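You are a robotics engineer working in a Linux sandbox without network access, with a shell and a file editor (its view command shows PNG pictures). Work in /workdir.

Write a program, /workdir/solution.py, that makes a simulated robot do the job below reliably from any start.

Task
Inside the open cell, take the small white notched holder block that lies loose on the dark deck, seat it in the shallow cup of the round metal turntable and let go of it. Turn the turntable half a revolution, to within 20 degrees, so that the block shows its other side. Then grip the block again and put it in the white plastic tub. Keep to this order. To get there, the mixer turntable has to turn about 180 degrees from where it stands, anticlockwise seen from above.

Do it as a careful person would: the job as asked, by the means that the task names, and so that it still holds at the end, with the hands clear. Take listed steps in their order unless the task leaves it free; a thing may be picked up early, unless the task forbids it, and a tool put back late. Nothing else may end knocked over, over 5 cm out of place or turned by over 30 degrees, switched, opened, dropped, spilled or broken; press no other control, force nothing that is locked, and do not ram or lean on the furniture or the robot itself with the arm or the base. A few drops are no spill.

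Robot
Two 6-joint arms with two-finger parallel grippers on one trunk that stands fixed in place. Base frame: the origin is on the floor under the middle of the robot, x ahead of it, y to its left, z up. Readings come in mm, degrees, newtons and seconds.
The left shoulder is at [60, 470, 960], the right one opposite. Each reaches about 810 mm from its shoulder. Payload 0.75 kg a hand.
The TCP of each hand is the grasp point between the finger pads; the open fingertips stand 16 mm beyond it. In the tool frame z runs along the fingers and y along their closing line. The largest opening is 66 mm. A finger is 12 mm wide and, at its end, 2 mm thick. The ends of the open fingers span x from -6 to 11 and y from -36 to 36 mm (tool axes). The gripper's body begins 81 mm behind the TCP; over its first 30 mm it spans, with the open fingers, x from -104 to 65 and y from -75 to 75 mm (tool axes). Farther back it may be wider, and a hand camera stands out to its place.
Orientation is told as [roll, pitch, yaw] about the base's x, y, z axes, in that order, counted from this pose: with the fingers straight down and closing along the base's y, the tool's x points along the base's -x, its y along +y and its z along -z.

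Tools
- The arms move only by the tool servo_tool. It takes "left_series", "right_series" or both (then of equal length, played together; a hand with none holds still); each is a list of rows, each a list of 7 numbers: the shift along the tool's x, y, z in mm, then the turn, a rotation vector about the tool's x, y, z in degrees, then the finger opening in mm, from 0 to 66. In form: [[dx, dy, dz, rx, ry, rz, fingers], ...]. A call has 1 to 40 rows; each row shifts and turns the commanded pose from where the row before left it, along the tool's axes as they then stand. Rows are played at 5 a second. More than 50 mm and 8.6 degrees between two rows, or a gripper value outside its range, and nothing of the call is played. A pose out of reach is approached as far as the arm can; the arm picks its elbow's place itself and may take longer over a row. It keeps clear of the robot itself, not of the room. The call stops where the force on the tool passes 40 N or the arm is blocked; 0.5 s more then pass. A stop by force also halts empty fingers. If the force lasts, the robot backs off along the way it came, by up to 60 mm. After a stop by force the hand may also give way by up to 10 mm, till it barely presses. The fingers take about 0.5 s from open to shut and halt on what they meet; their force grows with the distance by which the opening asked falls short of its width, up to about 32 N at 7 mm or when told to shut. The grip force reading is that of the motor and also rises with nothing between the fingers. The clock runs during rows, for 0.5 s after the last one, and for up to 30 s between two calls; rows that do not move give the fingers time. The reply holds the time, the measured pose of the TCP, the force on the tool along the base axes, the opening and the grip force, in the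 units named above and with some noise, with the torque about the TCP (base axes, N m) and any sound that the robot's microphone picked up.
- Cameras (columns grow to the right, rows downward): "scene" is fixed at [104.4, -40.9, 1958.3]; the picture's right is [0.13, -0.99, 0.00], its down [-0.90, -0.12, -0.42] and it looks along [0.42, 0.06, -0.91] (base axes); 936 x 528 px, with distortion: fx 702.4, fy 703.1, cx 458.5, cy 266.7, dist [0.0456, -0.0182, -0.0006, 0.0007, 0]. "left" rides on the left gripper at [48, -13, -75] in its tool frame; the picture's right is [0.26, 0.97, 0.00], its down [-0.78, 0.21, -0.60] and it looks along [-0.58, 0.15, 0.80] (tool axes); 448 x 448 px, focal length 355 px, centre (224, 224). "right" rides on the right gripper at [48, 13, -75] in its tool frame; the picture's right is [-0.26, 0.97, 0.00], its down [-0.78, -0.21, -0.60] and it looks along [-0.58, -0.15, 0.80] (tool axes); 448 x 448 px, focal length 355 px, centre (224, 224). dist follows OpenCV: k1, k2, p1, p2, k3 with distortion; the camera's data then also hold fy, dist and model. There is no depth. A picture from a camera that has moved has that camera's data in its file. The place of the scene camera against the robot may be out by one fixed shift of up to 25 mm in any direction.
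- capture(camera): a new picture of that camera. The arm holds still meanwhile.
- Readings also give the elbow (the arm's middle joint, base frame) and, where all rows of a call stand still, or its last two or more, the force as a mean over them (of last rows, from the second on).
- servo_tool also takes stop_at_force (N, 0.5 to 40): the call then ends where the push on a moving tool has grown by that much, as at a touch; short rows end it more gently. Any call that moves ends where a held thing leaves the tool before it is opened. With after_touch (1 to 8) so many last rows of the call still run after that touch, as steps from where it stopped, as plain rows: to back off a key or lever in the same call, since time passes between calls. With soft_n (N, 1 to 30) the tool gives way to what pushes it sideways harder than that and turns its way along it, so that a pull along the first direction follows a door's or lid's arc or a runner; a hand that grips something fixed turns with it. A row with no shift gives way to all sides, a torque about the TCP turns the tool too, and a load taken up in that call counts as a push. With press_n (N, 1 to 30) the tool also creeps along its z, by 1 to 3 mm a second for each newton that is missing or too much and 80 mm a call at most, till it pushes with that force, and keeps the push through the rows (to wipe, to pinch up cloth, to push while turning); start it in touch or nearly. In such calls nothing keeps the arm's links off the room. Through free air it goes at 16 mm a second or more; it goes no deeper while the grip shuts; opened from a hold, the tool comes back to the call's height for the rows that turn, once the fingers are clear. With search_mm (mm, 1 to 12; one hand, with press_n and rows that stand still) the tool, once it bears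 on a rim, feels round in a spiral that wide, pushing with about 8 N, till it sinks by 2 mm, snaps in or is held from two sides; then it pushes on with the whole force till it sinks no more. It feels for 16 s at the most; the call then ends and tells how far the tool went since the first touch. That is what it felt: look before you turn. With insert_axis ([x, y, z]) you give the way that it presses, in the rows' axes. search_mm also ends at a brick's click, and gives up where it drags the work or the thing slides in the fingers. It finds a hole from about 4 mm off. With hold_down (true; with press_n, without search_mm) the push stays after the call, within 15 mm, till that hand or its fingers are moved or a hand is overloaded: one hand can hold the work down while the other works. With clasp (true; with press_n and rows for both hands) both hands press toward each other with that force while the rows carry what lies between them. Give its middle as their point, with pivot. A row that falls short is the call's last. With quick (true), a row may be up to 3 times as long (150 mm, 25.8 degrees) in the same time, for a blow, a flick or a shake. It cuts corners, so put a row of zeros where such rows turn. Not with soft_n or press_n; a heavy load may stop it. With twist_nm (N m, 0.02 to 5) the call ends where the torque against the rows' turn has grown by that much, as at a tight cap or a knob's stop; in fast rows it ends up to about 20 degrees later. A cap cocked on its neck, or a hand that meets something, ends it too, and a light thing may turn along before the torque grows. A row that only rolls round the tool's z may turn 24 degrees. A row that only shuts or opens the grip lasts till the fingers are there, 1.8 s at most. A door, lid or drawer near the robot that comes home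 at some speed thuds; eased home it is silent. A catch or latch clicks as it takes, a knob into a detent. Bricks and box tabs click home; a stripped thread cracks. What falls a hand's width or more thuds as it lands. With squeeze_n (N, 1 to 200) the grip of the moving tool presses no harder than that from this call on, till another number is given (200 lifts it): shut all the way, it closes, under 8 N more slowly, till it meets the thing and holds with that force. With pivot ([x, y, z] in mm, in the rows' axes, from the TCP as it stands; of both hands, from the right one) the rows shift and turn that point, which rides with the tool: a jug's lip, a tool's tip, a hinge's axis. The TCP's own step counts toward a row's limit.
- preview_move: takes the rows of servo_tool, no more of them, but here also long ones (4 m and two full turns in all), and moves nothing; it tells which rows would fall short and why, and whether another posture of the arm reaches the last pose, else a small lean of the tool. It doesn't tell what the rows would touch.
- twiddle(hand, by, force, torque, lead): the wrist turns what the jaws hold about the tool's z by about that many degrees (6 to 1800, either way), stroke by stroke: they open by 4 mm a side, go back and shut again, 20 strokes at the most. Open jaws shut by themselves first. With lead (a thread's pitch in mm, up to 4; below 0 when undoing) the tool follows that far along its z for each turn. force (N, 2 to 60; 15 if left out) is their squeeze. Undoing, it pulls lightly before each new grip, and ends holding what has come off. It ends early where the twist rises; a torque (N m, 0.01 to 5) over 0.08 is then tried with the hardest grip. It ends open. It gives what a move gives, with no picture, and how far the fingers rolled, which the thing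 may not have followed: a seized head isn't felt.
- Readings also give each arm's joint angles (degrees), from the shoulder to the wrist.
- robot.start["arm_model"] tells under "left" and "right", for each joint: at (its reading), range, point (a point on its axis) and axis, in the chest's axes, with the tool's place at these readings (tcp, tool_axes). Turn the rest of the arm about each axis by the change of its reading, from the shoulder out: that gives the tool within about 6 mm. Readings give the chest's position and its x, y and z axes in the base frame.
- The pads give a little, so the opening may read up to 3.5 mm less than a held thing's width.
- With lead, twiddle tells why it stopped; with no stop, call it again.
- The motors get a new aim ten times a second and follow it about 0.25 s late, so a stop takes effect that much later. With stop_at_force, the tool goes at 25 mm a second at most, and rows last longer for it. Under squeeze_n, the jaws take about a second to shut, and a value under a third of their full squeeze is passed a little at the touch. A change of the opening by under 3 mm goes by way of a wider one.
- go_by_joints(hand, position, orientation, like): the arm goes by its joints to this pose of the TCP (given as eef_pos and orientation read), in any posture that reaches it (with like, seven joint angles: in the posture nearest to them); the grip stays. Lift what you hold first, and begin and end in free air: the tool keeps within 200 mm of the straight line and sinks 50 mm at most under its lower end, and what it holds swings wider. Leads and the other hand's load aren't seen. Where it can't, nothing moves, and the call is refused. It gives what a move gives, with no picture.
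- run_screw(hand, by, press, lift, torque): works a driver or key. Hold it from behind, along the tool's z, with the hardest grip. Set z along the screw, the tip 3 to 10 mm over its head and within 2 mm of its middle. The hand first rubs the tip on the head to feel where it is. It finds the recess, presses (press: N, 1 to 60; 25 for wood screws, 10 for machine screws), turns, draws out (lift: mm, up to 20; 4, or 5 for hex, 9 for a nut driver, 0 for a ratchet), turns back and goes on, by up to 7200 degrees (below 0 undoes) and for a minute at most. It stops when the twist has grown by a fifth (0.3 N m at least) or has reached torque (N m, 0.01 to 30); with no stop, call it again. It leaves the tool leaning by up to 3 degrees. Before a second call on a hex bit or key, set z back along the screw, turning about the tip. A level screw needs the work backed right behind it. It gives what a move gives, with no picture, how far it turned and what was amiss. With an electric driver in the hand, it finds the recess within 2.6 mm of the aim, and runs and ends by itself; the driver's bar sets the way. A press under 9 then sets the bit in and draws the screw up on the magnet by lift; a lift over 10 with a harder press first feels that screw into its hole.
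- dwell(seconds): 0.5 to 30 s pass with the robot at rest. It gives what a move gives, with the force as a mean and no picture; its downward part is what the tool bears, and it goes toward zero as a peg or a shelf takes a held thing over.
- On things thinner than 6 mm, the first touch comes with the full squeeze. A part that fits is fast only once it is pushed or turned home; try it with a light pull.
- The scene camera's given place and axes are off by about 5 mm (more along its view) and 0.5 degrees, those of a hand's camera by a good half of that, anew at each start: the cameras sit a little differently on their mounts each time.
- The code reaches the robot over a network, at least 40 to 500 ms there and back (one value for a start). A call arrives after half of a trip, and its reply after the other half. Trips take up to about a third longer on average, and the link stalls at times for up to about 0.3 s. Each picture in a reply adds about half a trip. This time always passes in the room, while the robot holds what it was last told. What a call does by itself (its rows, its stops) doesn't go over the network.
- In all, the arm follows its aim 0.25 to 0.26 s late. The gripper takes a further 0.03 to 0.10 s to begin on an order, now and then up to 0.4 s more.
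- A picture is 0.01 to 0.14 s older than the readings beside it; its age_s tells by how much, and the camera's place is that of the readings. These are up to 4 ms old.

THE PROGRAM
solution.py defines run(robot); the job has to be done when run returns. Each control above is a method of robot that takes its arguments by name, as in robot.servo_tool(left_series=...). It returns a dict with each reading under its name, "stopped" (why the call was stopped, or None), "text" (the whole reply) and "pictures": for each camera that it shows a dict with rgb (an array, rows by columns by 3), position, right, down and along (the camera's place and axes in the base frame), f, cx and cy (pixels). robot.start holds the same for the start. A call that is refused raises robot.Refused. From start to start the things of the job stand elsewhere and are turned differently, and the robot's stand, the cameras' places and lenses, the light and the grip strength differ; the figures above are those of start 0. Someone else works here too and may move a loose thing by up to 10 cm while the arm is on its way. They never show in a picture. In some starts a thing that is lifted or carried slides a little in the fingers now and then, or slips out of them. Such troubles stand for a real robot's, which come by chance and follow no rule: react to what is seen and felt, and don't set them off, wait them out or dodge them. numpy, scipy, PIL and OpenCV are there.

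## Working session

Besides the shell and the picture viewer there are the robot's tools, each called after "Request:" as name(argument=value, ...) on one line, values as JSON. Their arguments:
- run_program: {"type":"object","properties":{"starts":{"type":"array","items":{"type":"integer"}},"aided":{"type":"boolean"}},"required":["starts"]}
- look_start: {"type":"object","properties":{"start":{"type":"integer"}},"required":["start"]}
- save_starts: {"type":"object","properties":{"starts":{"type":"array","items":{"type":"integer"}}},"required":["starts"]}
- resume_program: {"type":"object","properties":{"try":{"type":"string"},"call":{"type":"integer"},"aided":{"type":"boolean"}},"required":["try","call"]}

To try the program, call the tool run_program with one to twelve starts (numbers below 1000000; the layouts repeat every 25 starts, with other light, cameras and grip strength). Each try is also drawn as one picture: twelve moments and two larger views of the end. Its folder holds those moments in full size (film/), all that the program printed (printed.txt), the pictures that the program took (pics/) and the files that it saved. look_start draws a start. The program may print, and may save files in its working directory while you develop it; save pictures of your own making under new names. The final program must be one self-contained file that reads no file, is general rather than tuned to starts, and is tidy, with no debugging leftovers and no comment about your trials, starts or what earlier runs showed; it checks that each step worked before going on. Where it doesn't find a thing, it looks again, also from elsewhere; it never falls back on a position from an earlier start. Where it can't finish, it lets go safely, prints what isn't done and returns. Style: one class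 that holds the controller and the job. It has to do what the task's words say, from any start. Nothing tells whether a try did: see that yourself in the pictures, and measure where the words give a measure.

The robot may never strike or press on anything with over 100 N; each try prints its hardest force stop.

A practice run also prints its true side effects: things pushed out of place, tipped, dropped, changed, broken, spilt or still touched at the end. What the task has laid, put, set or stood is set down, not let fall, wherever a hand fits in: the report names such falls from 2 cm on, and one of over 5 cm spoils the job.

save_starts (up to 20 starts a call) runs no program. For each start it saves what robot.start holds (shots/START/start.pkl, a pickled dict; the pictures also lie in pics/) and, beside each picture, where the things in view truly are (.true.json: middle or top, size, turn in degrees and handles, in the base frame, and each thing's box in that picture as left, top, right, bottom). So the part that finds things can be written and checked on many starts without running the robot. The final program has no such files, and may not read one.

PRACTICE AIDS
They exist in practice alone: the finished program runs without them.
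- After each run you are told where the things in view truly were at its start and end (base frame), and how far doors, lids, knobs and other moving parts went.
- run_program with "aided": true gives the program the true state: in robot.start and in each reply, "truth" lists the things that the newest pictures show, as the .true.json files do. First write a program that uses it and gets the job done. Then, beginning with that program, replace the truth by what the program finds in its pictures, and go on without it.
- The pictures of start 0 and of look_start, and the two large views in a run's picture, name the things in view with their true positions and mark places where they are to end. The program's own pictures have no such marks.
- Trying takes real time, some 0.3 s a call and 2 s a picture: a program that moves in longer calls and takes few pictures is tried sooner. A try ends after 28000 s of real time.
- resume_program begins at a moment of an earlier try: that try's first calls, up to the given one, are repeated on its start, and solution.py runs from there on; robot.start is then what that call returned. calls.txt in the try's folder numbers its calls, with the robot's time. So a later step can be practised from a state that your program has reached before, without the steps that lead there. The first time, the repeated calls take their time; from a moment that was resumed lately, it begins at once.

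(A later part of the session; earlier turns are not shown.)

```bash
cd /workdir; cat src/d_see.py
```

```text
    # ---------------------------------------------------------------- seeing

    def start_filter(self):
        """One Kalman filter holds the errors of the arms and cameras and the poses of the things."""
        mount = [2.0, 2.0, 3.0, 0.4, 0.4, 0.4]
        spread = {"left": self.JOINT_DOUBT, "right": self.JOINT_DOUBT, "left camera": mount, "right camera": mount,
                  "scene camera": [14, 14, 14, 0.6, 0.6, 0.6],
                  "picture": [0] * 6, "cup": [0] * 6, "tub": [0] * 6, "block": [0] * 6}
        ends = np.cumsum([len(values) for values in spread.values()])
        self.slot = {name: slice(end - len(spread[name]), end) for name, end in zip(spread, ends)}
        self.state = np.zeros(ends[-1])
        self.covariance = np.diag(np.concatenate(list(spread.values())) ** 2.0)
        self.anchor = {}
        self.shape = {"cup": self.cup_shape(), "tub": self.tub_shape(), "block": self.block_shape(),
                      "fingers": self.finger_shape()}

    def reset(self, name, spread):
        slot = self.slot[name]
        self.state[slot] = self.covariance[slot] = self.covariance[:, slot] = 0
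        self.covariance[slot, slot] = np.diag(np.square(spread))

    def loosen(self, name, spread):
        index = self.slot[name].start + np.arange(len(spread))
        self.covariance[index, index] += np.square(spread)

    def attach(self, name, parent, pose, spread):
        """Take a thing to lie at about this pose in the frame of its parent."""
        self.anchor[name] = parent, pose
        self.reset(name, spread)

    def local_pose(self, name, state=None):
        change, pose = (self.state if state is None else state)[..., self.slot[name]], self.anchor[name][1]
        turn = spin(2, change[..., 5]) @ spin(1, change[..., 4]) @ spin(0, change[..., 3])
        return frame(pose[:3, 3] + change[..., :3]) @ turn @ frame(-pose[:3, 3]) @ pose

    def pose(self, name, state=None):
        """Best estimate of the pose of a hand or a thing in the base frame."""
        if name == "base":
            return np.eye(4)
        if name in self.SIDE:
            return self.links(name, self.read[name] + self.joint_error(name, self.read[name], state))[2]
        return self.pose(self.anchor[name][0], state) @ self.local_pose(name, state)

    @staticmethod
    def camera_pose(picture):
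        pose = frame(picture["position"])
        axes = np.array([picture["right"], picture["down"], picture["along"]], float).T
        pose[:3, :3] = Rotation.from_matrix(axes).as_matrix()
        return pose

    def view_of(self, camera, picture):
        """Prepare a picture for fitting."""
        given = self.camera_pose(picture)
        grey = picture["rgb"].astype(np.float32).mean(2)
        view = SimpleNamespace(camera=camera, picture=picture, given=given, slopes={}, found=set(),
                               grey=cv2.GaussianBlur(grey, (0, 0), 0.7), free=np.ones(grey.shape, np.uint8))
        if camera in self.SIDE:
            joints = self.joints_for(camera, given @ inverse(self.mount[camera]))[0]
            travelled = norm(joints - self.read_at_picture.get(camera, joints))
            self.loosen(camera, 0.004 * np.sqrt(travelled) * np.array([1, 2, 2, 4, 4, 4]))
            self.read[camera] = self.read_at_picture[camera] = joints
        self.reset("picture", [0.3, 0.3, 0.3, 0.1, 0.1, 0.1])
        return view

    def eye(self, view, state):
        """Best estimate of the camera's pose."""
        error = state[..., self.slot[view.camera + " camera"]] + state[..., self.slot["picture"]]
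        place = self.pose(view.camera, state) @ self.mount[view.camera] if view.camera in self.SIDE else view.given
        return place @ frame(error[..., :3], error[..., 3:])

    @staticmethod
    def project(view, points):
        picture = view.picture
        flat = points[..., :2] / np.maximum(points[..., 2:], 1)
        k1, k2 = picture.get("dist", (0, 0))[:2]
        square = np.minimum((flat**2).sum(-1, keepdims=True), 1)
        focal = picture["f"], picture.get("fy", picture["f"])
        return flat * (1 + k1 * square + k2 * square**2) * focal + (picture["cx"], picture["cy"])

    def mask_fingers(self, view):
        to_camera = inverse(self.eye(view, self.state)) @ self.pose(view.camera)
        for side in (-1, 1):
            corners = (self.FINGER + (0, self.width[view.camera] / 2, 0)) * (1, side, 1)
            pixels = self.project(view, carry(to_camera, corners))
            cv2.fillConvexPoly(view.free, cv2.convexHull(pixels.round().astype(np.int32)), 0)
        view.free = cv2.erode(view.free, np.ones((9, 9), np.uint8))

    def mask_arms(self, view):
        for hand in self.SIDE:
            centres, radii = self.arm_spheres(hand, self.joints(hand), self.width[hand])
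            centres = carry(inverse(self.eye(view, self.state)), centres)
            for centre, radius in zip(centres, radii):
                if centre[2] > 200:
                    pixel = self.project(view, centre).round().astype(int).tolist()
                    cv2.circle(view.free, pixel, int(max(radius - 8, 8) * view.picture["f"] / centre[2]), 0, -1)

    @staticmethod
    def pierces(eye, points, hull, grow, reach):
        """Whether the rays from the eye through the points meet a convex hull within reach times their length."""
        start = hull[:, :3] @ eye + hull[:, 3] - grow
        rate = (points - eye) @ hull[:, :3].T
        meet = -start / np.where(abs(rate) < 1e-9, 1e-9, rate)
        enter = np.where(rate < -1e-9, meet, 0).max(1)
        return enter < np.minimum(np.where(rate < -1e-9, np.inf, meet).min(1), reach)

    def outline(self, view, name, state):
        """Visible edge points of a thing: own coordinates, pixels, and normals that point to the dark side."""
        shape = self.shape[name]
        eye_pose, pose = self.eye(view, state), self.pose(self.shape_parent(view, name), state)
        to_camera, eye = inverse(eye_pose) @ pose, (inverse(pose) @ eye_pose)[:3, 3]
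        facing = np.einsum("nij,nj->ni", shape.edges[:, 2:], eye - shape.edges[:, 0])
        points, along = np.swapaxes(shape.edges[(facing[:, 0] > 0) & (facing[:, 1] < 0), :2], 0, 1)
        outward = unit(np.cross(along, eye - points))
        points = points + shape.radius * outward
        keep = carry(to_camera, points)[:, 2] > 20
        for hull in shape.hulls if name == "block" else ():
            keep &= ~self.pierces(eye, points + 0.4 * outward, hull, shape.radius * 0.5, np.inf)
        for other in self.seen - {name} if name != "fingers" else ():
            to_other = inverse(self.pose(other, state)) @ pose
            rays = carry(to_other, [eye])[0], carry(to_other, points)
            if (name, other) == ("block", "tub") and self.anchor[name][0] == other:
                keep &= self.pierces(*rays, self.shape[other].mouth, 0, 1)
            elif (name, other) != ("block", "cup"):
                for hull in self.shape[other].hulls:
                    keep &= ~self.pierces(*rays, hull, 2.5, 0.97)
        points, outward = points[keep], outward[keep]
        pixels = self.project(view, carry(to_camera, points))
        tangent = unit(self.project(view, carry(to_camera, points + 0.1 * along[keep])) - pixels)
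        return points, pixels, tangent[:, ::-1] * (-1, 1)

    @staticmethod
    def shape_parent(view, name):
        return view.camera if name == "fingers" else name

    @staticmethod
    def sample(image, pixels, outside=0.0):
        pixels = pixels.astype(np.float32)
        return cv2.remap(image, pixels[..., 0], pixels[..., 1], cv2.INTER_LINEAR, borderValue=outside)

    def contrast(self, name, fall):
        """What a fall in brightness across an outline counts. Off the dark deck the block may be the darker side."""
        return np.maximum(fall, -0.8 * fall) if name == "block" and self.anchor[name][0] != "base" else fall

    def find_edges(self, view, name, pixels, normals, reach):
        """Offsets along the normals to the nearest strong edges, NaN where there is none, and their contrast."""
        offsets = np.arange(-reach - 1, reach + 1.01, 0.5)
        line = pixels[:, None] + normals[:, None] * offsets[:, None]
        aside = 1.3 * normals[:, None, ::-1] * (-1, 1)
        profile = sum(self.sample(view.grey, line + k * aside, np.nan) for k in (-1, 0, 1)) / 3
        fall, offsets = self.contrast(name, np.nan_to_num(profile[:, :-2] - profile[:, 2:])), offsets[1:-1]
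        peak = (fall[:, 1:-1] >= fall[:, :-2]) & (fall[:, 1:-1] >= fall[:, 2:]) & (fall[:, 1:-1] > 2)
        best = np.argmax(peak * np.sqrt(abs(fall[:, 1:-1])) * np.exp(-0.7 * (offsets[1:-1] / reach) ** 2), 1)
        before, at, after = (fall[np.arange(len(best)), best + k] for k in range(3))
        found = offsets[best + 1] + 0.25 * (before - after) / np.minimum(before - 2 * at + after, -1e-6)
        return np.where(peak.any(1), found, np.nan), at

    def linearise(self, view, name, state, points):
        """Pixels of the points, and their derivatives by the state."""
        states = state + np.vstack([np.zeros(len(state)), 0.01 * np.eye(len(state))])
        to_camera = inverse(self.eye(view, states)) @ self.pose(self.shape_parent(view, name), states)
        pixels = self.project(view, carry(to_camera, points))
        return pixels[0], np.moveaxis(pixels[1:] - pixels[0], 0, -1) / 0.01

    def correct(self, state, slopes, misses, weights):
        """One step of the iterated Kalman update, taken from this state."""
        weighted = slopes.T * weights
        covariance = np.linalg.solve(np.eye(len(state)) + self.covariance @ weighted @ slopes, self.covariance)
        return self.state + covariance @ weighted @ (misses + slopes @ (state - self.state)), covariance

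    def fit(self, view, name, state, shift, blur):
        """Fit the outline of a thing to the edges of a picture, from a guess and a shift of its image."""
        points, pixels, normals = self.outline(view, name, state)
        aim = pixels + shift
        for _ in range(3):
            pixels, slopes = self.linearise(view, name, state, points)
            state = self.correct(state, slopes.reshape(-1, len(state)), (aim - pixels).ravel(), 1 / len(points))[0]
        for reach in (3 + 2 * blur, 3 + 2 * blur, 3 + blur, 3 + blur / 2, 3, 2.5, 2.5):
            points, pixels, normals = self.outline(view, name, state)
            shown = self.sample(view.free, pixels[None])[0] > 0 if len(points) else []
            if np.sum(shown) < 10:
                return None
            points, pixels, normals = points[shown], pixels[shown], normals[shown]
            misses, contrast = self.find_edges(view, name, pixels, normals, reach)
            found = np.isfinite(misses)
            misses = np.nan_to_num(misses)
            slopes = np.einsum("ni,nij->nj", normals, self.linearise(view, name, state, points)[1])
            new, left = state, misses
            for _ in range(4):
                weights = found / (1 + (4 * left / reach) ** 2) * min(1, 30 / len(points)) / 0.5**2
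                new, covariance = self.correct(state, slopes, misses, weights)
                left = misses - slopes @ (new - state)
            state = new
        good = found & (abs(left) < 1.2) & (contrast > 0.15 * np.median(contrast))
        change = state - self.state
        surprise = change @ np.linalg.solve(self.covariance + 1e-9 * np.eye(len(state)), change)
        return SimpleNamespace(
            state=state, covariance=(covariance + covariance.T) / 2, anchor=dict(self.anchor),
            share=good.mean(), shown=shown.mean(), count=good.sum(), surprise=surprise,
            merit=good.mean() * shown.mean() ** 0.15 - surprise / 300)

    def scale(self, view, name, state):
        """Pixels per mm at a thing."""
        depth = (inverse(self.eye(view, state)) @ self.pose(self.shape_parent(view, name), state))[2, 3]
        return view.picture["f"] / max(depth, 80)

    def match(self, view, name, state, radius):
        """Best shift of a thing's outline within a radius in the picture: its score, the shift and the blur used."""
        points, pixels, normals = self.outline(view, name, state)
        if len(points) < 10:
            return -1, None, None
        scale = self.scale(view, name, state)
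        blur = 2 ** np.clip(np.round(2 * np.log2(self.shape[name].blur * scale)) / 2, 0, 2.5)
        if blur not in view.slopes:
            smooth = cv2.GaussianBlur(view.grey, (0, 0), blur)
            slope = np.dstack([cv2.Sobel(smooth, cv2.CV_32F, 1, 0), cv2.Sobel(smooth, cv2.CV_32F, 0, 1)]) * blur / 8
            view.slopes[blur] = (slope * view.free[..., None] / (norm(slope)[..., None] + 8)).astype(np.float32)
        count = min(int(radius * scale / blur) + 1, 30)
        shifts = blur * (np.indices((2 * count + 1,) * 2).reshape(2, -1).T - count)
        some = slice(None, None, 1 + len(points) // 70)
        slope = self.sample(view.slopes[blur], pixels[some] + shifts[:, None])
        fall = self.contrast(name, -np.einsum("snk,nk->sn", slope, normals[some]))
        scores = (fall * abs(fall) / (norm(slope) + 1e-3)).mean(1)
        return scores.max(), shifts[scores.argmax()], blur

    def best_fit(self, view, name, changes, radius, tries=4):
        """Best sound fit from guesses that differ from the belief by these changes; None if there is none."""
        slot = self.slot[view.camera + " camera" if name == "fingers" else name]
        matches = []
        for change in changes:
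            state = self.state.copy()
            state[slot] += change
            matches.append((*self.match(view, name, state, radius), state))
        matches.sort(key=lambda match: -match[0])
        best = None
        for score, shift, blur, state in matches[:tries]:
            fit = self.fit(view, name, state, shift, blur) if score > 0.06 else None
            if fit and fit.share > 0.62 and fit.shown > 0.3 and fit.count >= 20 and fit.surprise < 30:
                best = fit if best is None or fit.merit > best.merit else best
                if fit.merit > 0.85:
                    break
        return best

    def supposing(self, name, parent, pose, spread, *search):
        """The best fit if a thing lay about at another place; the belief stays as it is."""
        kept = self.state.copy(), self.covariance.copy(), dict(self.anchor)
        self.attach(name, parent, pose, spread)
        fit = self.best_fit(*search)
        self.state, self.covariance, self.anchor = kept
        return fit

    def accept(self, view, name, fit):
        self.state, self.covariance, self.anchor = fit.state, fit.covariance, fit.anchor
        view.found.add(name)
        if name != "fingers":
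            self.seen.add(name)

    def points_in_sight(self, view, name):
        pixels = self.outline(view, name, self.state)[1]
        return int(self.sample(view.free, pixels[None]).sum()) if len(pixels) else 0

    def in_sight(self, view, name):
        return self.points_in_sight(view, name) >= 14

    def follow(self, view, name):
        """Look for a thing where it is believed to be, and the held block also where it may have slid to.

        The less sure its place in the picture is, the more of it must show and agree.
        """
        pixels, slopes = self.linearise(view, name, self.state, np.zeros((1, 3)))
        doubt = np.sqrt(np.trace(slopes[0] @ self.covariance @ slopes[0].T)) / self.scale(view, name, self.state)
        share, shown = np.interp(doubt, (1, 8), (0.5, 0.68)), np.interp(doubt, (6, 12), (0, 0.5))
        fits = self.fit(view, name, self.state, 0, 1.5), self.best_fit(view, name, np.zeros((1, 6)), 2 + 2.5 * doubt)
        fits = [fit for fit in fits if fit and fit.share > share and fit.shown > shown and fit.surprise < 30]
        fit = max(fits, key=lambda fit: fit.merit, default=None)
        if name == "block" and self.holder and not (fit and fit.share > 0.8):
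            turns, spread = np.outer(np.arange(-48, 49, 8), np.eye(6)[4]), (12, 0.5, 12, 2, 30, 2)
            moved = self.supposing(name, self.holder, self.local_pose(name), spread, view, name, turns, 20)
            if moved and moved.merit > (fit.merit + 0.1 if fit else 0.65):
                fit = moved
        if fit:
            self.accept(view, name, fit)

    def examine(self, camera, picture):
        """Update the belief from a picture."""
        view = self.view_of(camera, picture)
        if camera in self.SIDE:
            if self.finger_fits[camera] < 2 and self.width[camera] > self.OPEN - 0.5:
                fit = self.best_fit(view, "fingers", np.outer((0, -5, 5), np.eye(6)[2]), 8)
                if fit and fit.share > 0.72:
                    self.accept(view, "fingers", fit)
                    self.finger_fits[camera] += 1
            self.mask_fingers(view)
        else:
            self.mask_arms(view)
        weight = {name: self.points_in_sight(view, name) for name in sorted(self.seen)}
        if self.holder:
            weight["block"] = np.inf
        for name in sorted(weight, key=weight.get, reverse=True):
            if self.in_sight(view, name):
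                self.follow(view, name)
        return view

    def look(self, camera):
        return self.examine(camera, self.robot.capture(camera=camera)["pictures"][camera])

    def whereabouts(self, name, tumbled):
        """Where a thing can be: its parent, its pose in the middle of that area, the area's half sizes, its yaws."""
        if name == "cup":
            return [("base", frame((600, 100, self.CUP_HEIGHT), self.CUP_TILT), (280, 420), [0])]
        middle = self.pose("cup")[:3, 3] * (1, 1, 0) + (0, 0, self.DECK)
        if name == "tub":
            return [("base", frame(middle), (210, 490), range(0, 180, 12))]
        grounds = [("cup", (0, 0, 0), (0, 0)), ("base", middle, (210, 490))]
        if tumbled and "tub" in self.seen:
            grounds.append(("tub", (0, 0, self.TUB_FLOOR), (35, 0)))
        return [(parent, frame(ground) @ frame((0, 0, self.height(rest))) @ rest, area,
                 range(0, 180 if abs(rest[2, 2]) > 0.5 else 360, 12))
                for rest in (self.RESTS if tumbled else [self.UPRIGHT]) for parent, ground, area in grounds]

    def search(self, view, name, tumbled=False):
        """Look for a thing all over a picture. A block that has tumbled may lie on any side, and not quite flat."""
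        spread = (300, 300, 0.8, 0.3, 0.3, 0) if name == "cup" else (300, 300, 0.4, 0.3, 0.3, 300)
        if name == "block" and tumbled:
            spread = (300, 300, 2.5, 5, 5, 300)
        best = None
        for parent, pose, area, yaws in self.whereabouts(name, tumbled):
            spots = np.array(list(itertools.product(*(np.arange(-half, half + 1, 70) for half in area), [0])))
            seen_at = carry(inverse(self.eye(view, self.state)) @ self.pose(parent), spots + pose[:3, 3])
            off_middle = abs(self.project(view, seen_at) / view.grey.shape[::-1] - 0.5).max(1)
            spots = spots[(off_middle < 0.55) & (seen_at[:, 2] > 50)]
            changes = [(x, y, 0, 0, 0, yaw) for x, y, _ in spots for yaw in yaws]
            fit = self.supposing(name, parent, pose, spread, view, name, changes, 40, 8)
            if fit and fit.merit > (best.merit + 0.02 if best else 0.68) and fit.shown > 0.5:
                best = fit
                if fit.merit > 0.96:
                    break
        if best:
            self.accept(view, name, best)
        return best is not None
```

```bash
cd /workdir; cat src/e_plan.py
```

```text
    # ---------------------------------------------------------------- planning

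    def arm_spheres(self, hand, joints, opening):
        """Centres and radii of spheres that cover fingers, gripper and arm, with a margin."""
        ridges = [((8.8, 0, 16), (21.7, 0, -41)), ((-2, 0, 16), (-23, 6, -41)),
                  ((8.8, 2.5, 16), (20, 27, -41)), ((-2, 2.5, 16), (-23, 27, -41))]
        finger = [(*np.add(tip, np.subtract(root, tip) * part), 2.5 + 3 * part)
                  for tip, root in ridges for part in (0, 0.1, 0.22, 0.37, 0.55, 0.76, 1)]
        finger += [(x, 14, z, 22) for x in (-11, 11) for z in (-52, -70)]
        spheres = [(x, side * (y + opening / 2), z, radius) for side in (-1, 1) for x, y, z, radius in finger]
        spheres += [(x, y, -96, 21) for x in np.linspace(-89, 50, 7) for y in np.linspace(-60, 60, 6)]
        spheres += [(57, self.SIDE[hand] * 15 + y, -88, 28) for y in (-9, 9)] + [(0, 0, z, 52) for z in (-135, -170, -200)]
        spheres = np.array(spheres)
        upper, fore, tool = self.links(hand, joints)
        centres = [carry(tool, spheres[:, :3]), carry(fore, np.outer(np.arange(0, 300, 40), (0, 0, 1))),
                   carry(upper, np.outer(np.arange(140, 301, 40), (0, 0, 1)))]
        return np.concatenate(centres, -2), np.concatenate([spheres[:, 3], [58, 52] + [42] * 6, [45] * 4 + [55]])

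    @staticmethod
    def wedge(first, second):
        """Signed distance from the region in which two signed distances are both negative."""
        return np.where((first > 0) & (second > 0), np.hypot(first, second), np.maximum(first, second))

    def distance(self, points, block):
        """Signed distance of points from the cell and from the things in it."""
        x, y, z = np.moveaxis(points, -1, 0)
        gaps = [z - self.DECK]
        if "cup" in self.anchor:
            cup = self.pose("cup")
            x, y = x - cup[0, 3], y - cup[1, 3]
            gaps.append(self.wedge(self.FRONT - x, y - self.POSTS[0]))
            gaps.append(self.POSTS[1] - y + self.DOOR_SLOPE * np.maximum(self.FRONT - x, 0))
            gaps.append(self.wedge(np.hypot(x - self.HOLE[0], y - self.HOLE[1]) - self.RING_RADIUS, z - self.DECK - 8))
            x, y, z = np.moveaxis(carry(inverse(cup), points), -1, 0)
            radius = np.hypot(x, y)
            gaps.append(self.wedge(abs(radius - self.RIM_MIDDLE) - self.RIM_OUTER + self.RIM_MIDDLE, z - self.RIM_DEPTH))
            gaps += [self.wedge(radius - self.RIM_OUTER, z), self.wedge(radius - 76, z + 8)]
        if "tub" in self.anchor:
            x, y, z = np.moveaxis(carry(inverse(self.pose("tub")), points), -1, 0)
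            length, width = self.TUB[:2] / 2 - self.TUB_CORNER
            outside = self.wedge(abs(x) - length, abs(y) - width) - self.TUB_CORNER
            wall = self.TUB_TAPER + 3 + (self.TUB_FLANGE - self.TUB_TAPER - 2) * np.clip(z / self.TUB[2], 0, 1)
            gaps.append(self.wedge(np.maximum(outside, -outside - wall), z - self.TUB[2] - 3))
            gaps.append(self.wedge(outside, z - self.TUB_FLOOR))
        if block and "block" in self.seen and not self.holder:
            x, y, z = np.moveaxis(abs(carry(inverse(self.pose("block")), points)) - self.BLOCK / 2, -1, 0)
            gaps.append(self.wedge(self.wedge(x, y), z))
        return np.min(gaps, 0)

    def clearance(self, hand, joints, opening, load=None, block=True):
        """Least gap between the arm, with the block at the pose `load` in its hand, and all else."""
        centres, radii = self.arm_spheres(hand, joints, opening)
        gap = (self.distance(centres, block) - radii).min(-1)
        if load is None:
            return gap
        points = carry(self.links(hand, joints)[2] @ load, self.BLOCK_POINTS)
        return np.minimum(gap, self.distance(points, False).min(-1) - 4)

    def strain(self, hand, tools, opening, load=None, margin=0, block=True):
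        """Cost of a series of tool poses (first axis): reach, posture and nearness to things."""
        joints, short = self.joints_for(hand, tools)
        beyond = np.maximum(abs(joints - self.JOINT_RANGE.mean(0)) - np.ptp(self.JOINT_RANGE, axis=0) / 2 + 6, 0)
        gap = self.clearance(hand, joints, opening, load, block) - margin
        elbow, roll, wrist = joints[..., 2], joints[..., 3], joints[..., 4]
        fault = (short + beyond.sum(-1) + np.maximum(27 - elbow, 0) + np.maximum(18 - wrist, 0) + np.maximum(-gap, 0)).max(0)
        fault += np.maximum(abs(np.diff(joints, axis=0)) - 60, 0).sum((0, -1))
        posture = (np.maximum(60 - elbow, 0) / 8) ** 2 + (np.maximum(40 - wrist, 0) / 10) ** 2 + (roll / 60) ** 2
        near = 6 * np.exp(-np.maximum(gap, 0) / 4)
        return (fault > 0) * 2 * self.FORBIDDEN + 5 * fault + posture.max(0) + near.mean(0)

    def optimise(self, cost, size, start=None, loyalty=10):
        """Least cost over the cube -1..1, or near a start, by differential evolution: the choices and their cost."""
        def rate(choices):
            return cost(choices) + (0 if start is None else loyalty * norm(choices - start))

        random, count = self.random, 64
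        if start is None:
            pool = random.uniform(-1, 1, (1000, size)) * (random.random((1000, size)) > 0.25)
        else:
            pool = np.clip(start + np.linspace(0, 0.2, count)[:, None] * random.normal(size=(count, size)), -1, 1)
        costs = rate(pool)
        pool, costs = pool[np.argsort(costs)[:count]], np.sort(costs)[:count]
        for _ in range(size * (6 if start is None else 2)):
            leaders = pool[np.argsort(costs)[random.integers(count // 6, size=count)]]
            pull = leaders - pool + random.permutation(pool) - random.permutation(pool)
            trial = pool + pull * random.uniform(0.3, 0.9, (count, 1)) * (random.random(pool.shape) < 0.85)
            trial = np.clip(trial, -1, 1)
            trial_costs = rate(trial)
            pool, costs = np.where((trial_costs < costs)[:, None], trial, pool), np.minimum(trial_costs, costs)
        return pool[costs.argmin()], costs.min()

    @staticmethod
    def backed_off(tool, up, blend, heights):
        """The tool at these heights over a pose, on a line between upright (blend -1) and along the fingers (1)."""
        share = np.asarray(blend)[..., None] / 2 + 0.5
        way = unit((1 - share) * up - share * tool[..., :3, 2])
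        return frame(np.multiply.outer(heights, way / np.maximum(way @ up, 0.5)[..., None])) @ tool

    def up(self, ground):
        return self.pose(ground)[:3, 2]

    def height(self, block):
        """How high the block's middle lies above its lowest point."""
        return -(block[..., 2, :3] @ self.BLOCK_POINTS.T).min(-1)

    def nearest_rest(self, block):
        """The way of lying that the block settles into from a pose."""
        rests = [rest @ spin(2, flip) for rest in self.RESTS for flip in (0, 180)]
        return max(rests, key=lambda rest: rest[2, :3] @ block[2, :3])

    def grasp(self, choice, lying):
        """Tool pose in the frame of the block as it lies, from six choices, and its cost. The jaws take one ridge."""
        ridge, flip, lean, side_lean, depth = np.moveaxis(choice, -1, 0)[:5]
        on_side = abs(lying[2, 1]) > 0.7
        across = spin(0, 90 * on_side)
        down = -(lying @ across)[2, :3]
        tool = frame(np.multiply.outer(np.where(ridge > 0, 1, -1), (22 if on_side else 19.5, 0, 0))) @ across
        tool = tool @ spin(1, np.degrees(np.arctan2(down[0], down[2])) + 60 * lean) @ spin(0, 25 * side_lean**3)
        tool = tool @ spin(2, 180 * (flip > 0)) @ frame(np.multiply.outer(depth, (0, 0, 5.5)) + (-3.7, 0, -13.5))
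        return tool, 3 * lean**2 + 25 * abs(side_lean) ** 3 + 1.5 * (depth - 0.6) ** 2

    def pick_cost(self, hand, block, grasp, blend, ground, real=True):
        tools = self.backed_off(block @ grasp, self.up(ground), blend, (0, 15, 40, 70))
        return self.strain(hand, tools, self.OPEN, block=real)

    def placement(self, plan, choice, load):
        """The poses of block and tool at the release, from seven choices; the height to come down from; the cost."""
        x, y, yaw, pitch, roll, gap = np.moveaxis(choice, -1, 0)[:6]
        gap = np.maximum(gap + 0.6, 0) * (50 if plan.ground == "tub" else 4)
        if plan.ground == "tub":  # any side of the block may lie down there, so the choices set the tool's way
            site, area = self.pose("tub") @ frame((0, 0, self.TUB_FLOOR)), (55, 30)
            shoulder = carry(inverse(site), [self.SHOULDER[plan.hand]])[0]
            turn = spin(2, np.degrees(np.arctan2(-shoulder[1], -shoulder[0]))) @ spin(1, 150 - 38 * pitch)
            turn = turn @ spin(0, 30 * roll**3) @ spin(2, 180 * yaw) @ load * (1, 1, 1, 0) + np.diag((0, 0, 0, 1))
            fall = self.height(turn) + gap - self.BLOCK[2] / 2 - np.interp(abs(turn[..., 2, 0]), (0.93, 0.98), (0, 10))
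            tilt = np.degrees(np.arccos(np.clip(turn[..., 2, 2], -1, 1)))
            rise, cost = 104 - gap, 0.5 * fall + np.maximum(fall - 13, 0) + 0.12 * tilt + 50 * (fall > 43)
        else:
            site, area = self.pose("cup"), (0, 0)
            if plan.ground == "base":
                site, area = frame((site[0, 3] + self.FRONT + 145, 20, self.DECK)), (50, 160)
            tilt = spin(1, 30 * pitch**3) @ spin(0, 15 * roll**3)
            turn = spin(2, 180 * yaw) @ tilt @ plan.rest
            fall = self.height(turn) + gap - self.height(plan.rest)
            tilt = np.degrees(np.arccos(np.clip(tilt[..., 2, 2], -1, 1)))
            tips = (tilt > 6) & (abs(plan.rest[2, 0]) > 0.5)  # on its end the block has little footing
            on_finger = abs(load[..., 1, :3] @ plan.rest[2, :3]) > 0.7
            rise, cost = 40 + 0 * gap, tilt + 3 * gap + self.FORBIDDEN * ((fall > 14) | tips | on_finger)
            upward = inverse(load)[..., :2, 2] @ plan.rest[2, :2] > 0.01  # either end may point up
            load = load @ spin(2, 180 * upward)
        block = site @ frame(np.stack([x * area[0], y * area[1], self.height(turn) + gap], -1)) @ turn
        return block, block @ inverse(load), rise, cost

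    def put_poses(self, plan, choice, load, shares):
        """Tool poses at these shares of the way up from a placement; the block's pose there; the placement's cost."""
        block, tool, rise, cost = self.placement(plan, choice, load)
        way = self.backed_off(tool, self.up(plan.ground), choice[..., 6], 1)[..., :3, 3] - tool[..., :3, 3]
        return frame(np.multiply.outer(shares, rise)[..., None] * way) @ tool, block, cost

    def put_cost(self, plan, choice, load):
        tools, block, cost = self.put_poses(plan, choice, load, np.linspace(0, 1, 6 if plan.ground == "tub" else 3))
        if plan.onward:
            grasp = self.grasp(plan.onward.choice, plan.rest)[0]
            cost = cost + self.pick_cost(plan.onward.hand, block, grasp, 0.5, "base", real=False)
        tools[0] = frame(4.5 * self.up(plan.ground)) @ tools[0]
        return cost + self.strain(plan.hand, tools, self.AJAR, load, block=False)

    def plan_transfer(self, plan, start=None, lying=None):
        """Choices for a grasp (6) and a placement (7) that suit each other, and their cost.

        With `lying` the block is taken to lie that way, at some handy place.
        """
        def cost(choice):
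            grasp, total = self.grasp(choice[:, :6], self.local_pose("block") if lying is None else lying)
            if lying is None:
                total += self.pick_cost(plan.hand, self.pose("block"), grasp, choice[:, 5], self.anchor["block"][0])
            return total + self.put_cost(plan, choice[:, 6:], inverse(grasp))
        if start is not None or plan.ground == "cup":
            return self.optimise(cost, 13, start)
        return min((self.optimise(cost, 13) for _ in range(3)), key=lambda result: result[1])

    def plan_put(self, plan, start=None):
        """Choices for a placement of the block as it lies in the hand, and their cost."""
        return self.optimise(lambda choice: self.put_cost(plan, choice, self.local_pose("block")), 7, start)

    def new_plan(self, hand, ground, rest=UPRIGHT, onward=None, lying=None):
        """A plan for a hand to put the block on a ground, to rest there in a way that suits an onward plan."""
        plan = SimpleNamespace(hand=hand, ground=ground, rest=rest, onward=onward)
        plan.choice, plan.cost = self.plan_put(plan) if self.holder else self.plan_transfer(plan, lying=lying)
        return plan

    def stroke_poses(self, choice, angle):
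        """Tool poses that pinch the rim and lead it round by the angle; the last choice shortens it."""
        place, flip, lean, side_lean, part = np.moveaxis(choice, -1, 0)
        angle = angle * np.clip(1.1 + 0.7 * part, 0, 1)
        grip = frame((0, self.RIM_MIDDLE, 3.5)) @ spin(1, 180 + 55 * lean) @ spin(0, 20 * side_lean**3)
        grip = grip @ spin(2, 180 * (flip > 0)) @ frame((-3.7, 0, -16))
        grip = frame(np.multiply.outer(5.5 * abs(grip[..., 2, 0]) + 8 * abs(grip[..., 2, 1]), (0, 0, 1))) @ grip
        return self.pose("cup") @ spin(2, 90 + 180 * place + np.multiply.outer(np.linspace(-0.5, 0.5, 13), angle)) @ grip, angle

    def plan_stroke(self, angle, start=None):
        """Choices for a stroke at the rim that keeps the fingers off the block, and their cost."""
        hand, cup, lift = self.hand, self.pose("cup"), frame(45 * self.up("cup"))
        swept = norm(self.local_pose("block")[:2, 3]) + 38

        def cost(choice):
            tools, done = self.stroke_poses(choice, angle)
            series = np.concatenate([[lift @ tools[0]], tools[::3], [lift @ tools[-1]]])
            fingers = carry(inverse(cup), self.arm_spheres(hand, self.joints_for(hand, tools[0])[0], self.PINCH)[0][:, :64])
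            gap = self.wedge(norm(fingers[..., :2]) - swept, fingers[..., 2] - 35).min(1)
            total = self.strain(hand, series, self.PINCH, block=False) + np.where(gap < 0, 50 - 5 * gap, 0)
            return total + 2 * choice[:, 2] ** 2 + 12 * abs(choice[:, 3]) ** 3 + 25 * (1 - done / angle)
        return self.optimise(cost, 5, start)

    def plan_view(self, hand, target, distance):
        """A tool pose from which the hand's camera sees a place from about this far, or None."""
        now, load = self.joints(hand), self.local_pose("block") if self.holder == hand else None

        def tools(choice):
            heading, dip, roll, far = np.moveaxis(choice, -1, 0)
            eye = frame(target) @ spin(2, 180 * heading) @ spin(1, 147 + 28 * dip) @ spin(2, 180 * roll)
            eye = eye @ spin(0, -14 * (load is not None))
            return eye @ frame(np.multiply.outer(distance * 1.5**far, (0, 0, -1))) @ inverse(self.mount[hand])

        def cost(choice):
            tool = tools(choice)
            travel = norm((self.joints_for(hand, tool)[0] - now) * (1, 1, 1, 0.7, 0.7, 0.4))
            return self.strain(hand, tool[None], self.OPEN, load, 35) + travel / 25 + 8 * choice[:, 3] ** 2 + 2 * (choice[:, 1] - 0.3) ** 2
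        choice, total = self.optimise(cost, 4)
        return tools(choice) if total < self.FORBIDDEN else None

    @staticmethod
    def polyline(corners, count):
        """Points along straight legs between corners (first axis)."""
        legs = [np.linspace(a, b, count + 1)[1:] for a, b in zip(corners, corners[1:])]
        return np.concatenate([corners[:1]] + legs)

    def plan_route(self, hand, goal):
        """Joint angles along a free way to a goal; a carried block is kept from over the waste hole."""
        start, load = self.joints(hand), self.local_pose("block") if self.holder == hand else None
        opening = self.width[hand]
        ends = self.links(hand, [start, goal])[2][:, :3, 3]
        end_gaps = self.clearance(hand, np.array([start, goal]), opening, load)

        def trouble(path):
            tools = self.links(hand, path)[2]
            wanted = np.minimum(14, (end_gaps - 1 + 0.15 * norm(tools[..., None, :3, 3] - ends)).min(-1))
            fault = np.maximum(wanted - self.clearance(hand, path, opening, load), 0).max(0)
            fault += np.maximum(min(18, start[4]) - path[..., 4], 0).max(0) + np.maximum(min(27, start[2]) - path[..., 2], 0).max(0)
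            if load is None:
                return fault, 0
            block = (tools @ load)[..., :3, 3]
            over_hole = np.maximum(self.RING_RADIUS - norm(block[..., :2] - self.pose("cup")[:2, 3] - self.HOLE), 0)
            return fault, 0.3 * over_hole.max(0) + 0.1 * (block[..., 2].max(0) - block[[0, -1], ..., 2].max(0))

        def corners(choice):
            corners = np.linspace(start, goal, 4)[:, None] + np.zeros((len(choice), 1))
            corners[1:3] += np.swapaxes(choice.reshape(-1, 2, 6), 0, 1) * (25, 45, 45, 40, 40, 40)
            return np.clip(corners, *(self.JOINT_RANGE + [[3], [-3]]))

        def cost(choice):
            fault, risk = trouble(self.polyline(corners(choice), 7))
            return 5 * fault + risk + 3 * norm(choice)

        choice = np.zeros(12)
        fault, risk = trouble(self.polyline(corners(choice[None]), 16)[:, 0])
        for first in (choice, None, None):
            if fault < 2.5 and (risk < 5 or first is None):
                break
            choice = self.optimise(cost, 12, first, loyalty=0)[0]
            fault, risk = trouble(self.polyline(corners(choice[None]), 16)[:, 0])
        if fault >= 2.5:
            raise self.Setback("no free way for the arm")
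        return self.polyline(corners(choice[None]), 16)[:, 0]
```

```bash
cd /workdir; cat src/f_move.py src/g_job.py
```

```text
    # ---------------------------------------------------------------- moving

    def take_readings(self, reply):
        for hand in self.SIDE:
            roll, pitch, yaw = reply[hand + "_orientation"]
            tool = frame(reply[hand + "_eef_pos"]) @ spin(2, yaw) @ spin(1, pitch) @ spin(0, roll) @ spin(1, 180)
            self.read[hand] = self.joints_for(hand, tool)[0]
            self.width[hand] = reply[hand + "_grip_width"]

    def lag(self, hand, joints, direction):
        """What the soft joints stay off their command by, through weight and through friction."""
        load, learnt = self.gravity_load(joints)[..., 1:2], self.extra_lag[hand]
        sag = (0, -0.1, 0.4, 0, 0, 0) + load * (0, 2, 0, 0, 0, 0) + learnt[0]
        friction = (0.07, 0.55, 0.35, 0.2, 0.3, 0.25) + abs(load) * (0, 0.85, 0, 0, 0, 0) + learnt[1]
        return sag - direction * friction

    def play(self, commands):
        """Send commanded poses as rows. Returns why the arm was stopped, if it was."""
        hand, poses = self.hand, [self.command[self.hand]]
        for pose in commands:
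            row = step(poses[-1], pose)
            parts = np.linspace(0, 1, 2 + int(max(norm(row[:3]) / 48, norm(row[3:]) / 8.4)))[1:]
            poses += list(poses[-1] @ frame(np.outer(parts, row[:3]), np.outer(parts, row[3:])))
        for first in range(0, len(poses) - 1, 40):
            series = np.array(poses[first:first + 41])
            rows = [row + [self.opening[hand]] for row in step(series[:-1], series[1:]).round(4).tolist()]
            reply = self.robot.servo_tool(**{hand + "_series": rows})
            self.take_readings(reply)
            if reply["stopped"]:
                self.command[hand] = self.links(hand, self.read[hand])[2]
                self.adrift.add(hand)
                return reply["stopped"]
            self.command[hand] = series[-1]
        return None

    def drive(self, path, pace, free=True):
        """Follow a path of true joint angles at so many mm a row, with the commands leading by the lag."""
        hand = self.hand
        path = path - self.joint_error(hand, path)
        for _ in range(15):
            tools = self.links(hand, path)[2]
            rows = step(tools[:-1], tools[1:])
            turns = np.maximum(norm(rows[:, 3:]), abs(np.diff(path, axis=0)).max(1))
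            length = np.append(0, np.cumsum(np.maximum(norm(rows[:, :3]) / pace, turns / (2 + pace / 5)) + 1e-6))
            count = int(length[-1]) + 3
            speed = np.minimum(np.minimum(np.arange(count) + 1, count - np.arange(count)), 3)
            marks = np.append(0, np.cumsum(speed)) / speed.sum() * length[-1]
            aims = np.stack([np.interp(marks, length, column) for column in path.T], -1)
            change = np.diff(aims, axis=0)
            direction = np.sign(change) * (abs(change) > 0.003)
            direction = np.vstack([direction[:1], direction, direction[-1:], direction[-1:], np.zeros(6)])
            aims = np.vstack([aims, [path[-1]] * 3])
            commands = aims - self.lag(hand, aims, direction)
            stopped = self.play(self.links(hand, commands)[2])
            self.check_hold()
            if not stopped:
                break
            # Near full stretch the joints' friction alone reads as a large force; elsewhere a stop is a touch.
            if self.read[hand][2] > 55 or "force" not in stopped:
                raise self.Setback(f"the arm was stopped: {stopped}")
            nearest = norm(path[:-1] - self.read[hand]).argmin()
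            path, pace = np.vstack([self.read[hand], path[nearest + 1:]]), min(pace, 10)
        else:
            raise self.Setback("the arm does not get through")
        miss, weighted = self.read[hand] - path[-1], path[-1, 1] > -10
        if free and hand in self.adrift:
            self.command[hand] = self.links(hand, commands[-1] + miss)[2]
            if weighted:
                self.adrift.remove(hand)
        elif free and weighted:
            steady = direction[-2] * (abs(direction[-6:-1].mean(0)) == 1)
            self.extra_lag[hand] += 0.25 * np.clip(miss, -0.6, 0.6) * np.array([abs(steady), -steady])

    def slide(self, goal, pace=7, free=True):
        """Move the tool in a straight line."""
        start = self.pose(self.hand)
        parts = np.outer(np.linspace(0, 1, 13), step(start, goal))
        self.drive(self.joints_for(self.hand, start @ frame(parts[:, :3], parts[:, 3:]))[0], pace, free)

    def round_the_door(self):
        """Back the hand off the shut door, fold the arm, and swing it to the cell's opening."""
        hand = self.hand
        if self.clearance(hand, self.joints(hand), self.OPEN) < 10:
            self.slide(frame((-110, 0, 0)) @ self.pose(hand), 12)
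        folded = np.append(self.joints(hand)[0], self.PARKED[hand][1:])
        self.drive(self.polyline(np.array([self.joints(hand), folded, self.PARKED[hand]]), 16), 20)

    def travel(self, joints):
        """Move the arm through free air."""
        if self.hand == "right" and self.joints(self.hand)[0] < 20:
            self.round_the_door()
        self.drive(self.plan_route(self.hand, joints), 16 if self.holder else 22)

    def grip(self, opening):
        if opening != self.opening[self.hand]:
            self.opening[self.hand] = opening
            self.play([self.command[self.hand]] * 3)

    def check_hold(self):
        if self.holder == self.hand and self.width[self.hand] < 8:
            self.attach("block", "base", self.settled(self.pose("block"), "base"), np.ones(6))
            self.holder = None
            raise self.Setback("the block has slipped out of the fingers")

    # ---------------------------------------------------------------- the job

    def sees(self, camera, name, tumbled=False):
        view = self.look(camera)
        return name in view.found or self.search(view, name, tumbled)

    def view_from_near(self, place, distance):
        tool = self.plan_view(self.hand, place, distance)
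        try:
            if tool is not None:
                self.travel(self.joints_for(self.hand, tool)[0])
        except self.Setback as setback:
            self.recover(setback)

    def locate(self, name, tumbled=False):
        """See a thing with the hand's camera: where it was last, else where a look round shows it."""
        for attempt, y in enumerate((60, -130, 250, 60, -130, 250, -300, 420)):
            if name in self.seen:
                place = self.pose(name)[:3, 3] + attempt * self.random.uniform(-12, 12, 3)
                self.view_from_near(place, 330 if name == "tub" else 240)
                if self.sees(self.hand, name, tumbled):
                    return
                self.seen.discard(name)
                if attempt:  # the arm may be less well known than it seems
                    self.loosen(self.hand, self.JOINT_DOUBT)
            if not self.sees("scene", name, tumbled):
                self.view_from_near((self.random.uniform(470, 580), y, self.DECK), 380)
                self.sees(self.hand, name, tumbled)
        raise self.Failed(f"the {name} was not found")

    def survey(self):
        for camera in ("left", "scene"):
            view = self.examine(camera, self.robot.start["pictures"][camera])
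            for name in ("cup", "block", "tub"):
                if name not in self.seen and (name == "cup" or "cup" in self.seen):
                    self.search(view, name)
        if self.pose("right")[1, 3] > -300:  # it is in the left arm's way
            self.hand = "right"
            self.use("left")
        for name in ("cup", "tub"):
            self.locate(name)

    def is_missing(self, view, name):
        """Whether a thing fails to show. That no longer counts at a place where it was missed and found again."""
        if name not in self.seen - view.found or not self.in_sight(view, name):
            return False
        place, before = self.pose(name)[:3, 3], self.missed_at.get(name)
        self.missed_at[name] = place
        return before is None or norm(place - before) > 6

    def approach(self, name, goal, stages, replan):
        """Lead the hand down to a thing, correcting by sight; goal(share) is the pose at a share of the way up."""
        replan()
        for share in stages:
            for _ in range(5):
                if share == 1:
                    self.travel(self.joints_for(self.hand, goal(1))[0])
                else:
                    self.way_out = goal(1)
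                    self.slide(goal(share))
                view = self.look(self.hand)
                if (share == 1 or name == "block") and self.is_missing(view, name):
                    raise self.Setback(f"the {name} is not where it was")
                if share == 1:
                    replan()
                miss = step(self.pose(self.hand), goal(share))
                if norm(miss[:3]) < 2.5 + 4 * share and norm(miss[3:]) < 3:
                    break
                if share < 1 and norm(miss[:3]) > 18:
                    raise self.Setback(f"the {name} has moved")
            else:
                if norm(miss[:3]) > 5 + 4 * share:
                    raise self.Setback(f"the hand does not settle at the {name}")

    def withdraw(self):
        """Leave a narrow place the way the hand came in."""
        goal, self.way_out = self.way_out, None
        if goal is not None:
            self.slide(goal)

    def refine(self, plan, planner):
        """Adapt a plan to what has been seen since; make a new one if it no longer suits."""
        plan.choice, cost = planner(plan.choice)
        if cost > min(plan.cost + 15, self.FORBIDDEN):
            plan.choice, cost = min((plan.choice, cost), planner(None), key=lambda result: result[1])
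            plan.cost = cost
        if cost >= self.FORBIDDEN:
            raise self.Setback("the plan no longer suits")

    def pick(self, plan):
        hand, ground = self.hand, self.anchor["block"][0]

        def goal(share):
            tool = self.pose("block") @ self.grasp(plan.choice[:6], self.local_pose("block"))[0]
            return self.backed_off(tool, self.up(ground), plan.choice[5], 70 * share)

        self.grip(self.OPEN)
        self.approach("block", goal, (1, 0.45, 0), lambda: self.refine(plan, partial(self.plan_transfer, plan)))
        self.grip(0)
        if not self.BLOCK[2] - 4 < self.width[hand] < self.BLOCK[1] + 3:
            raise self.Setback("the fingers have not closed on the block")
        self.holder, plan.choice = hand, plan.choice[6:]
        load = self.squared(inverse(self.pose(hand)) @ self.pose("block"))
        self.attach("block", hand, load, (2.5, 0.5, 2.5, 2, 5, 2))
        self.look(hand)
        self.withdraw()

    @staticmethod
    def aligned(pose, direction, wanted):
        """A pose turned about its own middle by the least turn that brings one direction onto another."""
        axis = np.cross(direction, wanted)
        turn = frame(turn=unit(axis) * np.degrees(np.arctan2(norm(axis), direction @ wanted)))
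        return frame(pose[:3, 3]) @ turn @ frame(-pose[:3, 3]) @ pose

    def squared(self, load):
        """A pose of the block in the hand as the shut jaws leave it: in their middle and square to them."""
        across = load[:3, abs(load[1, :3]).argmax()]
        return frame((0, -load[1, 3], 0)) @ self.aligned(load, across * np.sign(across[1]), np.eye(3)[1])

    def settled(self, block, ground):
        """The pose in which the block comes to rest on a ground."""
        block = self.aligned(block, block[:3, :3] @ self.nearest_rest(block)[2, :3], np.eye(3)[2])
        block[2, 3] = {"base": self.DECK, "cup": 0, "tub": self.TUB_FLOOR}[ground] + self.height(block)
        return block

    def put(self, plan):
        def goal(share):
            return self.put_poses(plan, plan.choice, self.local_pose("block"), share)[0]

        self.look(self.hand)
        self.approach(plan.ground, goal, (1, 0.3), lambda: self.refine(plan, partial(self.plan_put, plan)))
        self.slide(goal(0), 4, free=False)
        self.release(plan.ground)

    def release(self, ground):
        block = self.settled(inverse(self.pose(ground)) @ self.pose("block"), ground)
        self.grip(self.AJAR)
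        self.holder = None
        self.attach("block", ground, block, (4, 4, 0.5, 0.4, 0.4, 5))
        self.withdraw()
        self.grip(self.OPEN)

    def hands_for(self, *names):
        """The hands that may reach all these things."""
        return [hand for hand, shoulder in self.SHOULDER.items()
                if all(norm(self.pose(name)[:3, 3] - shoulder) < 860 for name in names)]

    def cheapest(self, plans):
        """The best of the plans that keep within the hard limits, or None."""
        return min((plan for plan in plans if plan.cost < self.FORBIDDEN), key=lambda plan: plan.cost, default=None)

    def plan_carry(self, goal, regripped):
        """The best way to take the block to a goal: directly, or by way of the deck for a new grasp.

        That grasp may be the other hand's. A block that has tumbled is righted for the cup by way of its end.
        """
        direct = self.cheapest(self.new_plan(hand, goal) for hand in self.hands_for("block", goal))
        if direct and (direct.cost < self.DETOUR or regripped):
            return direct
        lying = self.nearest_rest(self.local_pose("block"))
        for rest in [self.ON_END, lying] if goal == "cup" and lying[2, 2] < 0.5 else [lying]:
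            onward = self.cheapest(self.new_plan(hand, goal, lying=rest) for hand in self.hands_for(goal))
            if direct and not (onward and onward.cost + self.DETOUR < direct.cost):
                break
            for hand in sorted(self.hands_for("block"), key=lambda hand: hand != self.hand):
                detour = self.new_plan(hand, "base", rest, onward)
                if detour.cost < (direct.cost if direct else self.FORBIDDEN):
                    return detour
        if not direct:
            raise self.Setback(f"no hand can take the block to the {goal}")
        return direct

    def plan_set_down(self):
        """A plan to put the held block on the deck, upright if that can be done."""
        for rest in self.RESTS:
            plan = self.new_plan(self.hand, "base", rest)
            if plan.cost < self.FORBIDDEN:
                return plan
        raise self.Setback("there is no way to set the block down")

    def use(self, hand):
        """Park the working hand and take the other one to work."""
        if hand != self.hand:
            self.park()
            self.hand = hand

    def park(self):
        for _ in range(3):
            try:
                self.travel(self.PARKED[self.hand])
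                return
            except self.Setback as setback:
                self.recover(setback)

    def lies_in(self, goal):
        """Whether the block is believed to stand in the cup or to lie in the tub."""
        block = inverse(self.pose(goal)) @ self.pose("block")
        if goal == "cup":
            return self.anchor["block"][0] == "cup" and norm(block[:2, 3]) < 28 and block[2, 2] > 0.98
        return self.anchor["block"][0] == "tub" and (abs(block[:2, 3]) < self.TUB[:2] / 2).all()

    def stays_in_tub(self):
        """Check on the block just released in the tub. White on white may not show; then it must show nowhere else."""
        if self.sees(self.hand, "block", True) and self.lies_in("tub"):
            return True
        self.park()
        return not self.sees("scene", "block", True) or self.lies_in("tub")

    def back_out(self):
        """Open fingers that hold no block, and leave any narrow place."""
        if not self.holder and self.opening[self.hand] == 0:
            self.grip(self.AJAR)
        try:
            self.withdraw()
        except self.Setback as setback:
            print(f"While backing out: {setback}.")

    def recover(self, setback):
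        print(f"Trying again: {setback}.")
        self.back_out()

    def deliver(self, goal):
        """Take the block to the cup or the tub, and begin anew after each setback."""
        plan, tumbled = None, False
        for _ in range(16):
            try:
                if not self.holder:
                    self.grip(self.OPEN)
                    self.locate("block", tumbled)
                    if self.lies_in(goal):
                        return
                    plan = self.plan_carry(goal, regripped=plan is not None and plan.ground == "base")
                    if plan.hand != self.hand:
                        self.use(plan.hand)
                        self.locate(goal)
                        self.locate("block", tumbled)
                    tumbled = True
                    self.pick(plan)
                elif plan.cost >= self.FORBIDDEN or plan.ground == "base":
                    plan = self.plan_set_down()
                else:
                    self.locate(goal)
                self.put(plan)
                if plan.ground == "tub" and self.stays_in_tub():
                    return
            except self.Setback as setback:
                self.recover(setback)
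        raise self.Failed(f"the block did not get into the {goal}")

    def stroke(self, angle):
        """Pinch the turntable's rim and lead it round by up to this angle."""
        hand = self.hand
        plan = SimpleNamespace()
        plan.choice, plan.cost = self.plan_stroke(angle)
        if plan.cost >= self.FORBIDDEN:
            raise self.Setback("no grip on the rim is in reach")

        def goal(share):
            return frame(45 * share * self.up("cup")) @ self.stroke_poses(plan.choice, angle)[0][0]

        self.grip(self.PINCH)
        self.approach("cup", goal, (1, 0.35, 0), lambda: self.refine(plan, partial(self.plan_stroke, angle)))
        self.grip(0)
        before = self.pose(hand)
        try:
            if not 0.7 < self.width[hand] < 11:
                raise self.Setback("the fingers have not closed on the rim")
            self.drive(self.joints_for(hand, self.stroke_poses(plan.choice, angle)[0])[0], 6, free=False)
        finally:
            led = before[:3, :3] @ step(before, self.pose(hand))[3:] @ self.up("cup")
            self.turned += led
            self.attach("block", "cup", spin(2, led) @ self.local_pose("block"), (4, 4, 0.5, 0.4, 0.4, 10))
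            self.way_out = frame(45 * self.up("cup")) @ self.pose(hand)
            self.grip(self.PINCH)
        self.withdraw()

    def block_yaw(self):
        block = self.local_pose("block")
        return np.degrees(np.arctan2(block[1, 0], block[0, 0]))

    def turn_table(self):
        """Turn in strokes of about a quarter turn, so that the block's angle tells how far each one has gone."""
        for _ in range(10):
            before, yaw = self.turned, self.block_yaw()
            if abs(180 - before) < 7:
                return
            try:
                self.use("left")
                self.stroke((180 - before) / np.ceil(abs(180 - before) / 100))
            except self.Setback as setback:
                self.recover(setback)
            self.grip(self.OPEN)
            self.locate("block", tumbled=True)
            if self.lies_in("cup"):
                half = (self.turned - before) / 2
                self.turned = before + half + wrap(self.block_yaw() - yaw - half, 180)
            else:
                self.deliver("cup")
            print(f"The turntable has turned by {self.turned:.0f} degrees.")
        if abs(180 - self.turned) > 18:
            raise self.Failed(f"the turntable has turned by {self.turned:.0f} degrees")

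    def set_down(self):
        """Put the held block on the deck, or else on whatever lies below it."""
        try:
            self.put(self.plan_set_down())
        except self.Setback:
            if self.holder:
                self.way_out = self.pose(self.hand)
                drops = frame(np.outer(np.arange(0, 400, 2), (0, 0, -1))) @ self.way_out
                joints = self.joints_for(self.hand, drops)[0]
                touches = self.clearance(self.hand, joints, self.AJAR, self.local_pose("block")) < -3
                self.slide(drops[touches.argmax()], free=False)
                self.release("base")

    def clear_hands(self):
        """Leave the hands empty and out of the cell."""
        try:
            self.back_out()
            if self.holder:
                self.set_down()
            self.grip(self.OPEN)
            self.park()
        except (self.Setback, self.robot.Refused) as trouble:
            print(f"The hand could not be cleared: {trouble}.")

    def run(self):
        steps = [("find the turntable and the tub", self.survey),
                 ("seat the block in the cup", partial(self.deliver, "cup")),
                 ("turn the turntable by half a revolution", self.turn_table),
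                 ("put the block in the tub", partial(self.deliver, "tub"))]
        try:
            while steps:
                steps[0][1]()
                print(f"Done: {steps.pop(0)[0]}.")
        except (self.Failed, self.Setback, self.robot.Refused) as trouble:
            print(f"Stopped: {trouble}. Not done: {'; '.join(name for name, _ in steps)}.")
        self.clear_hands()


def run(robot):
    Job(robot).run()
```

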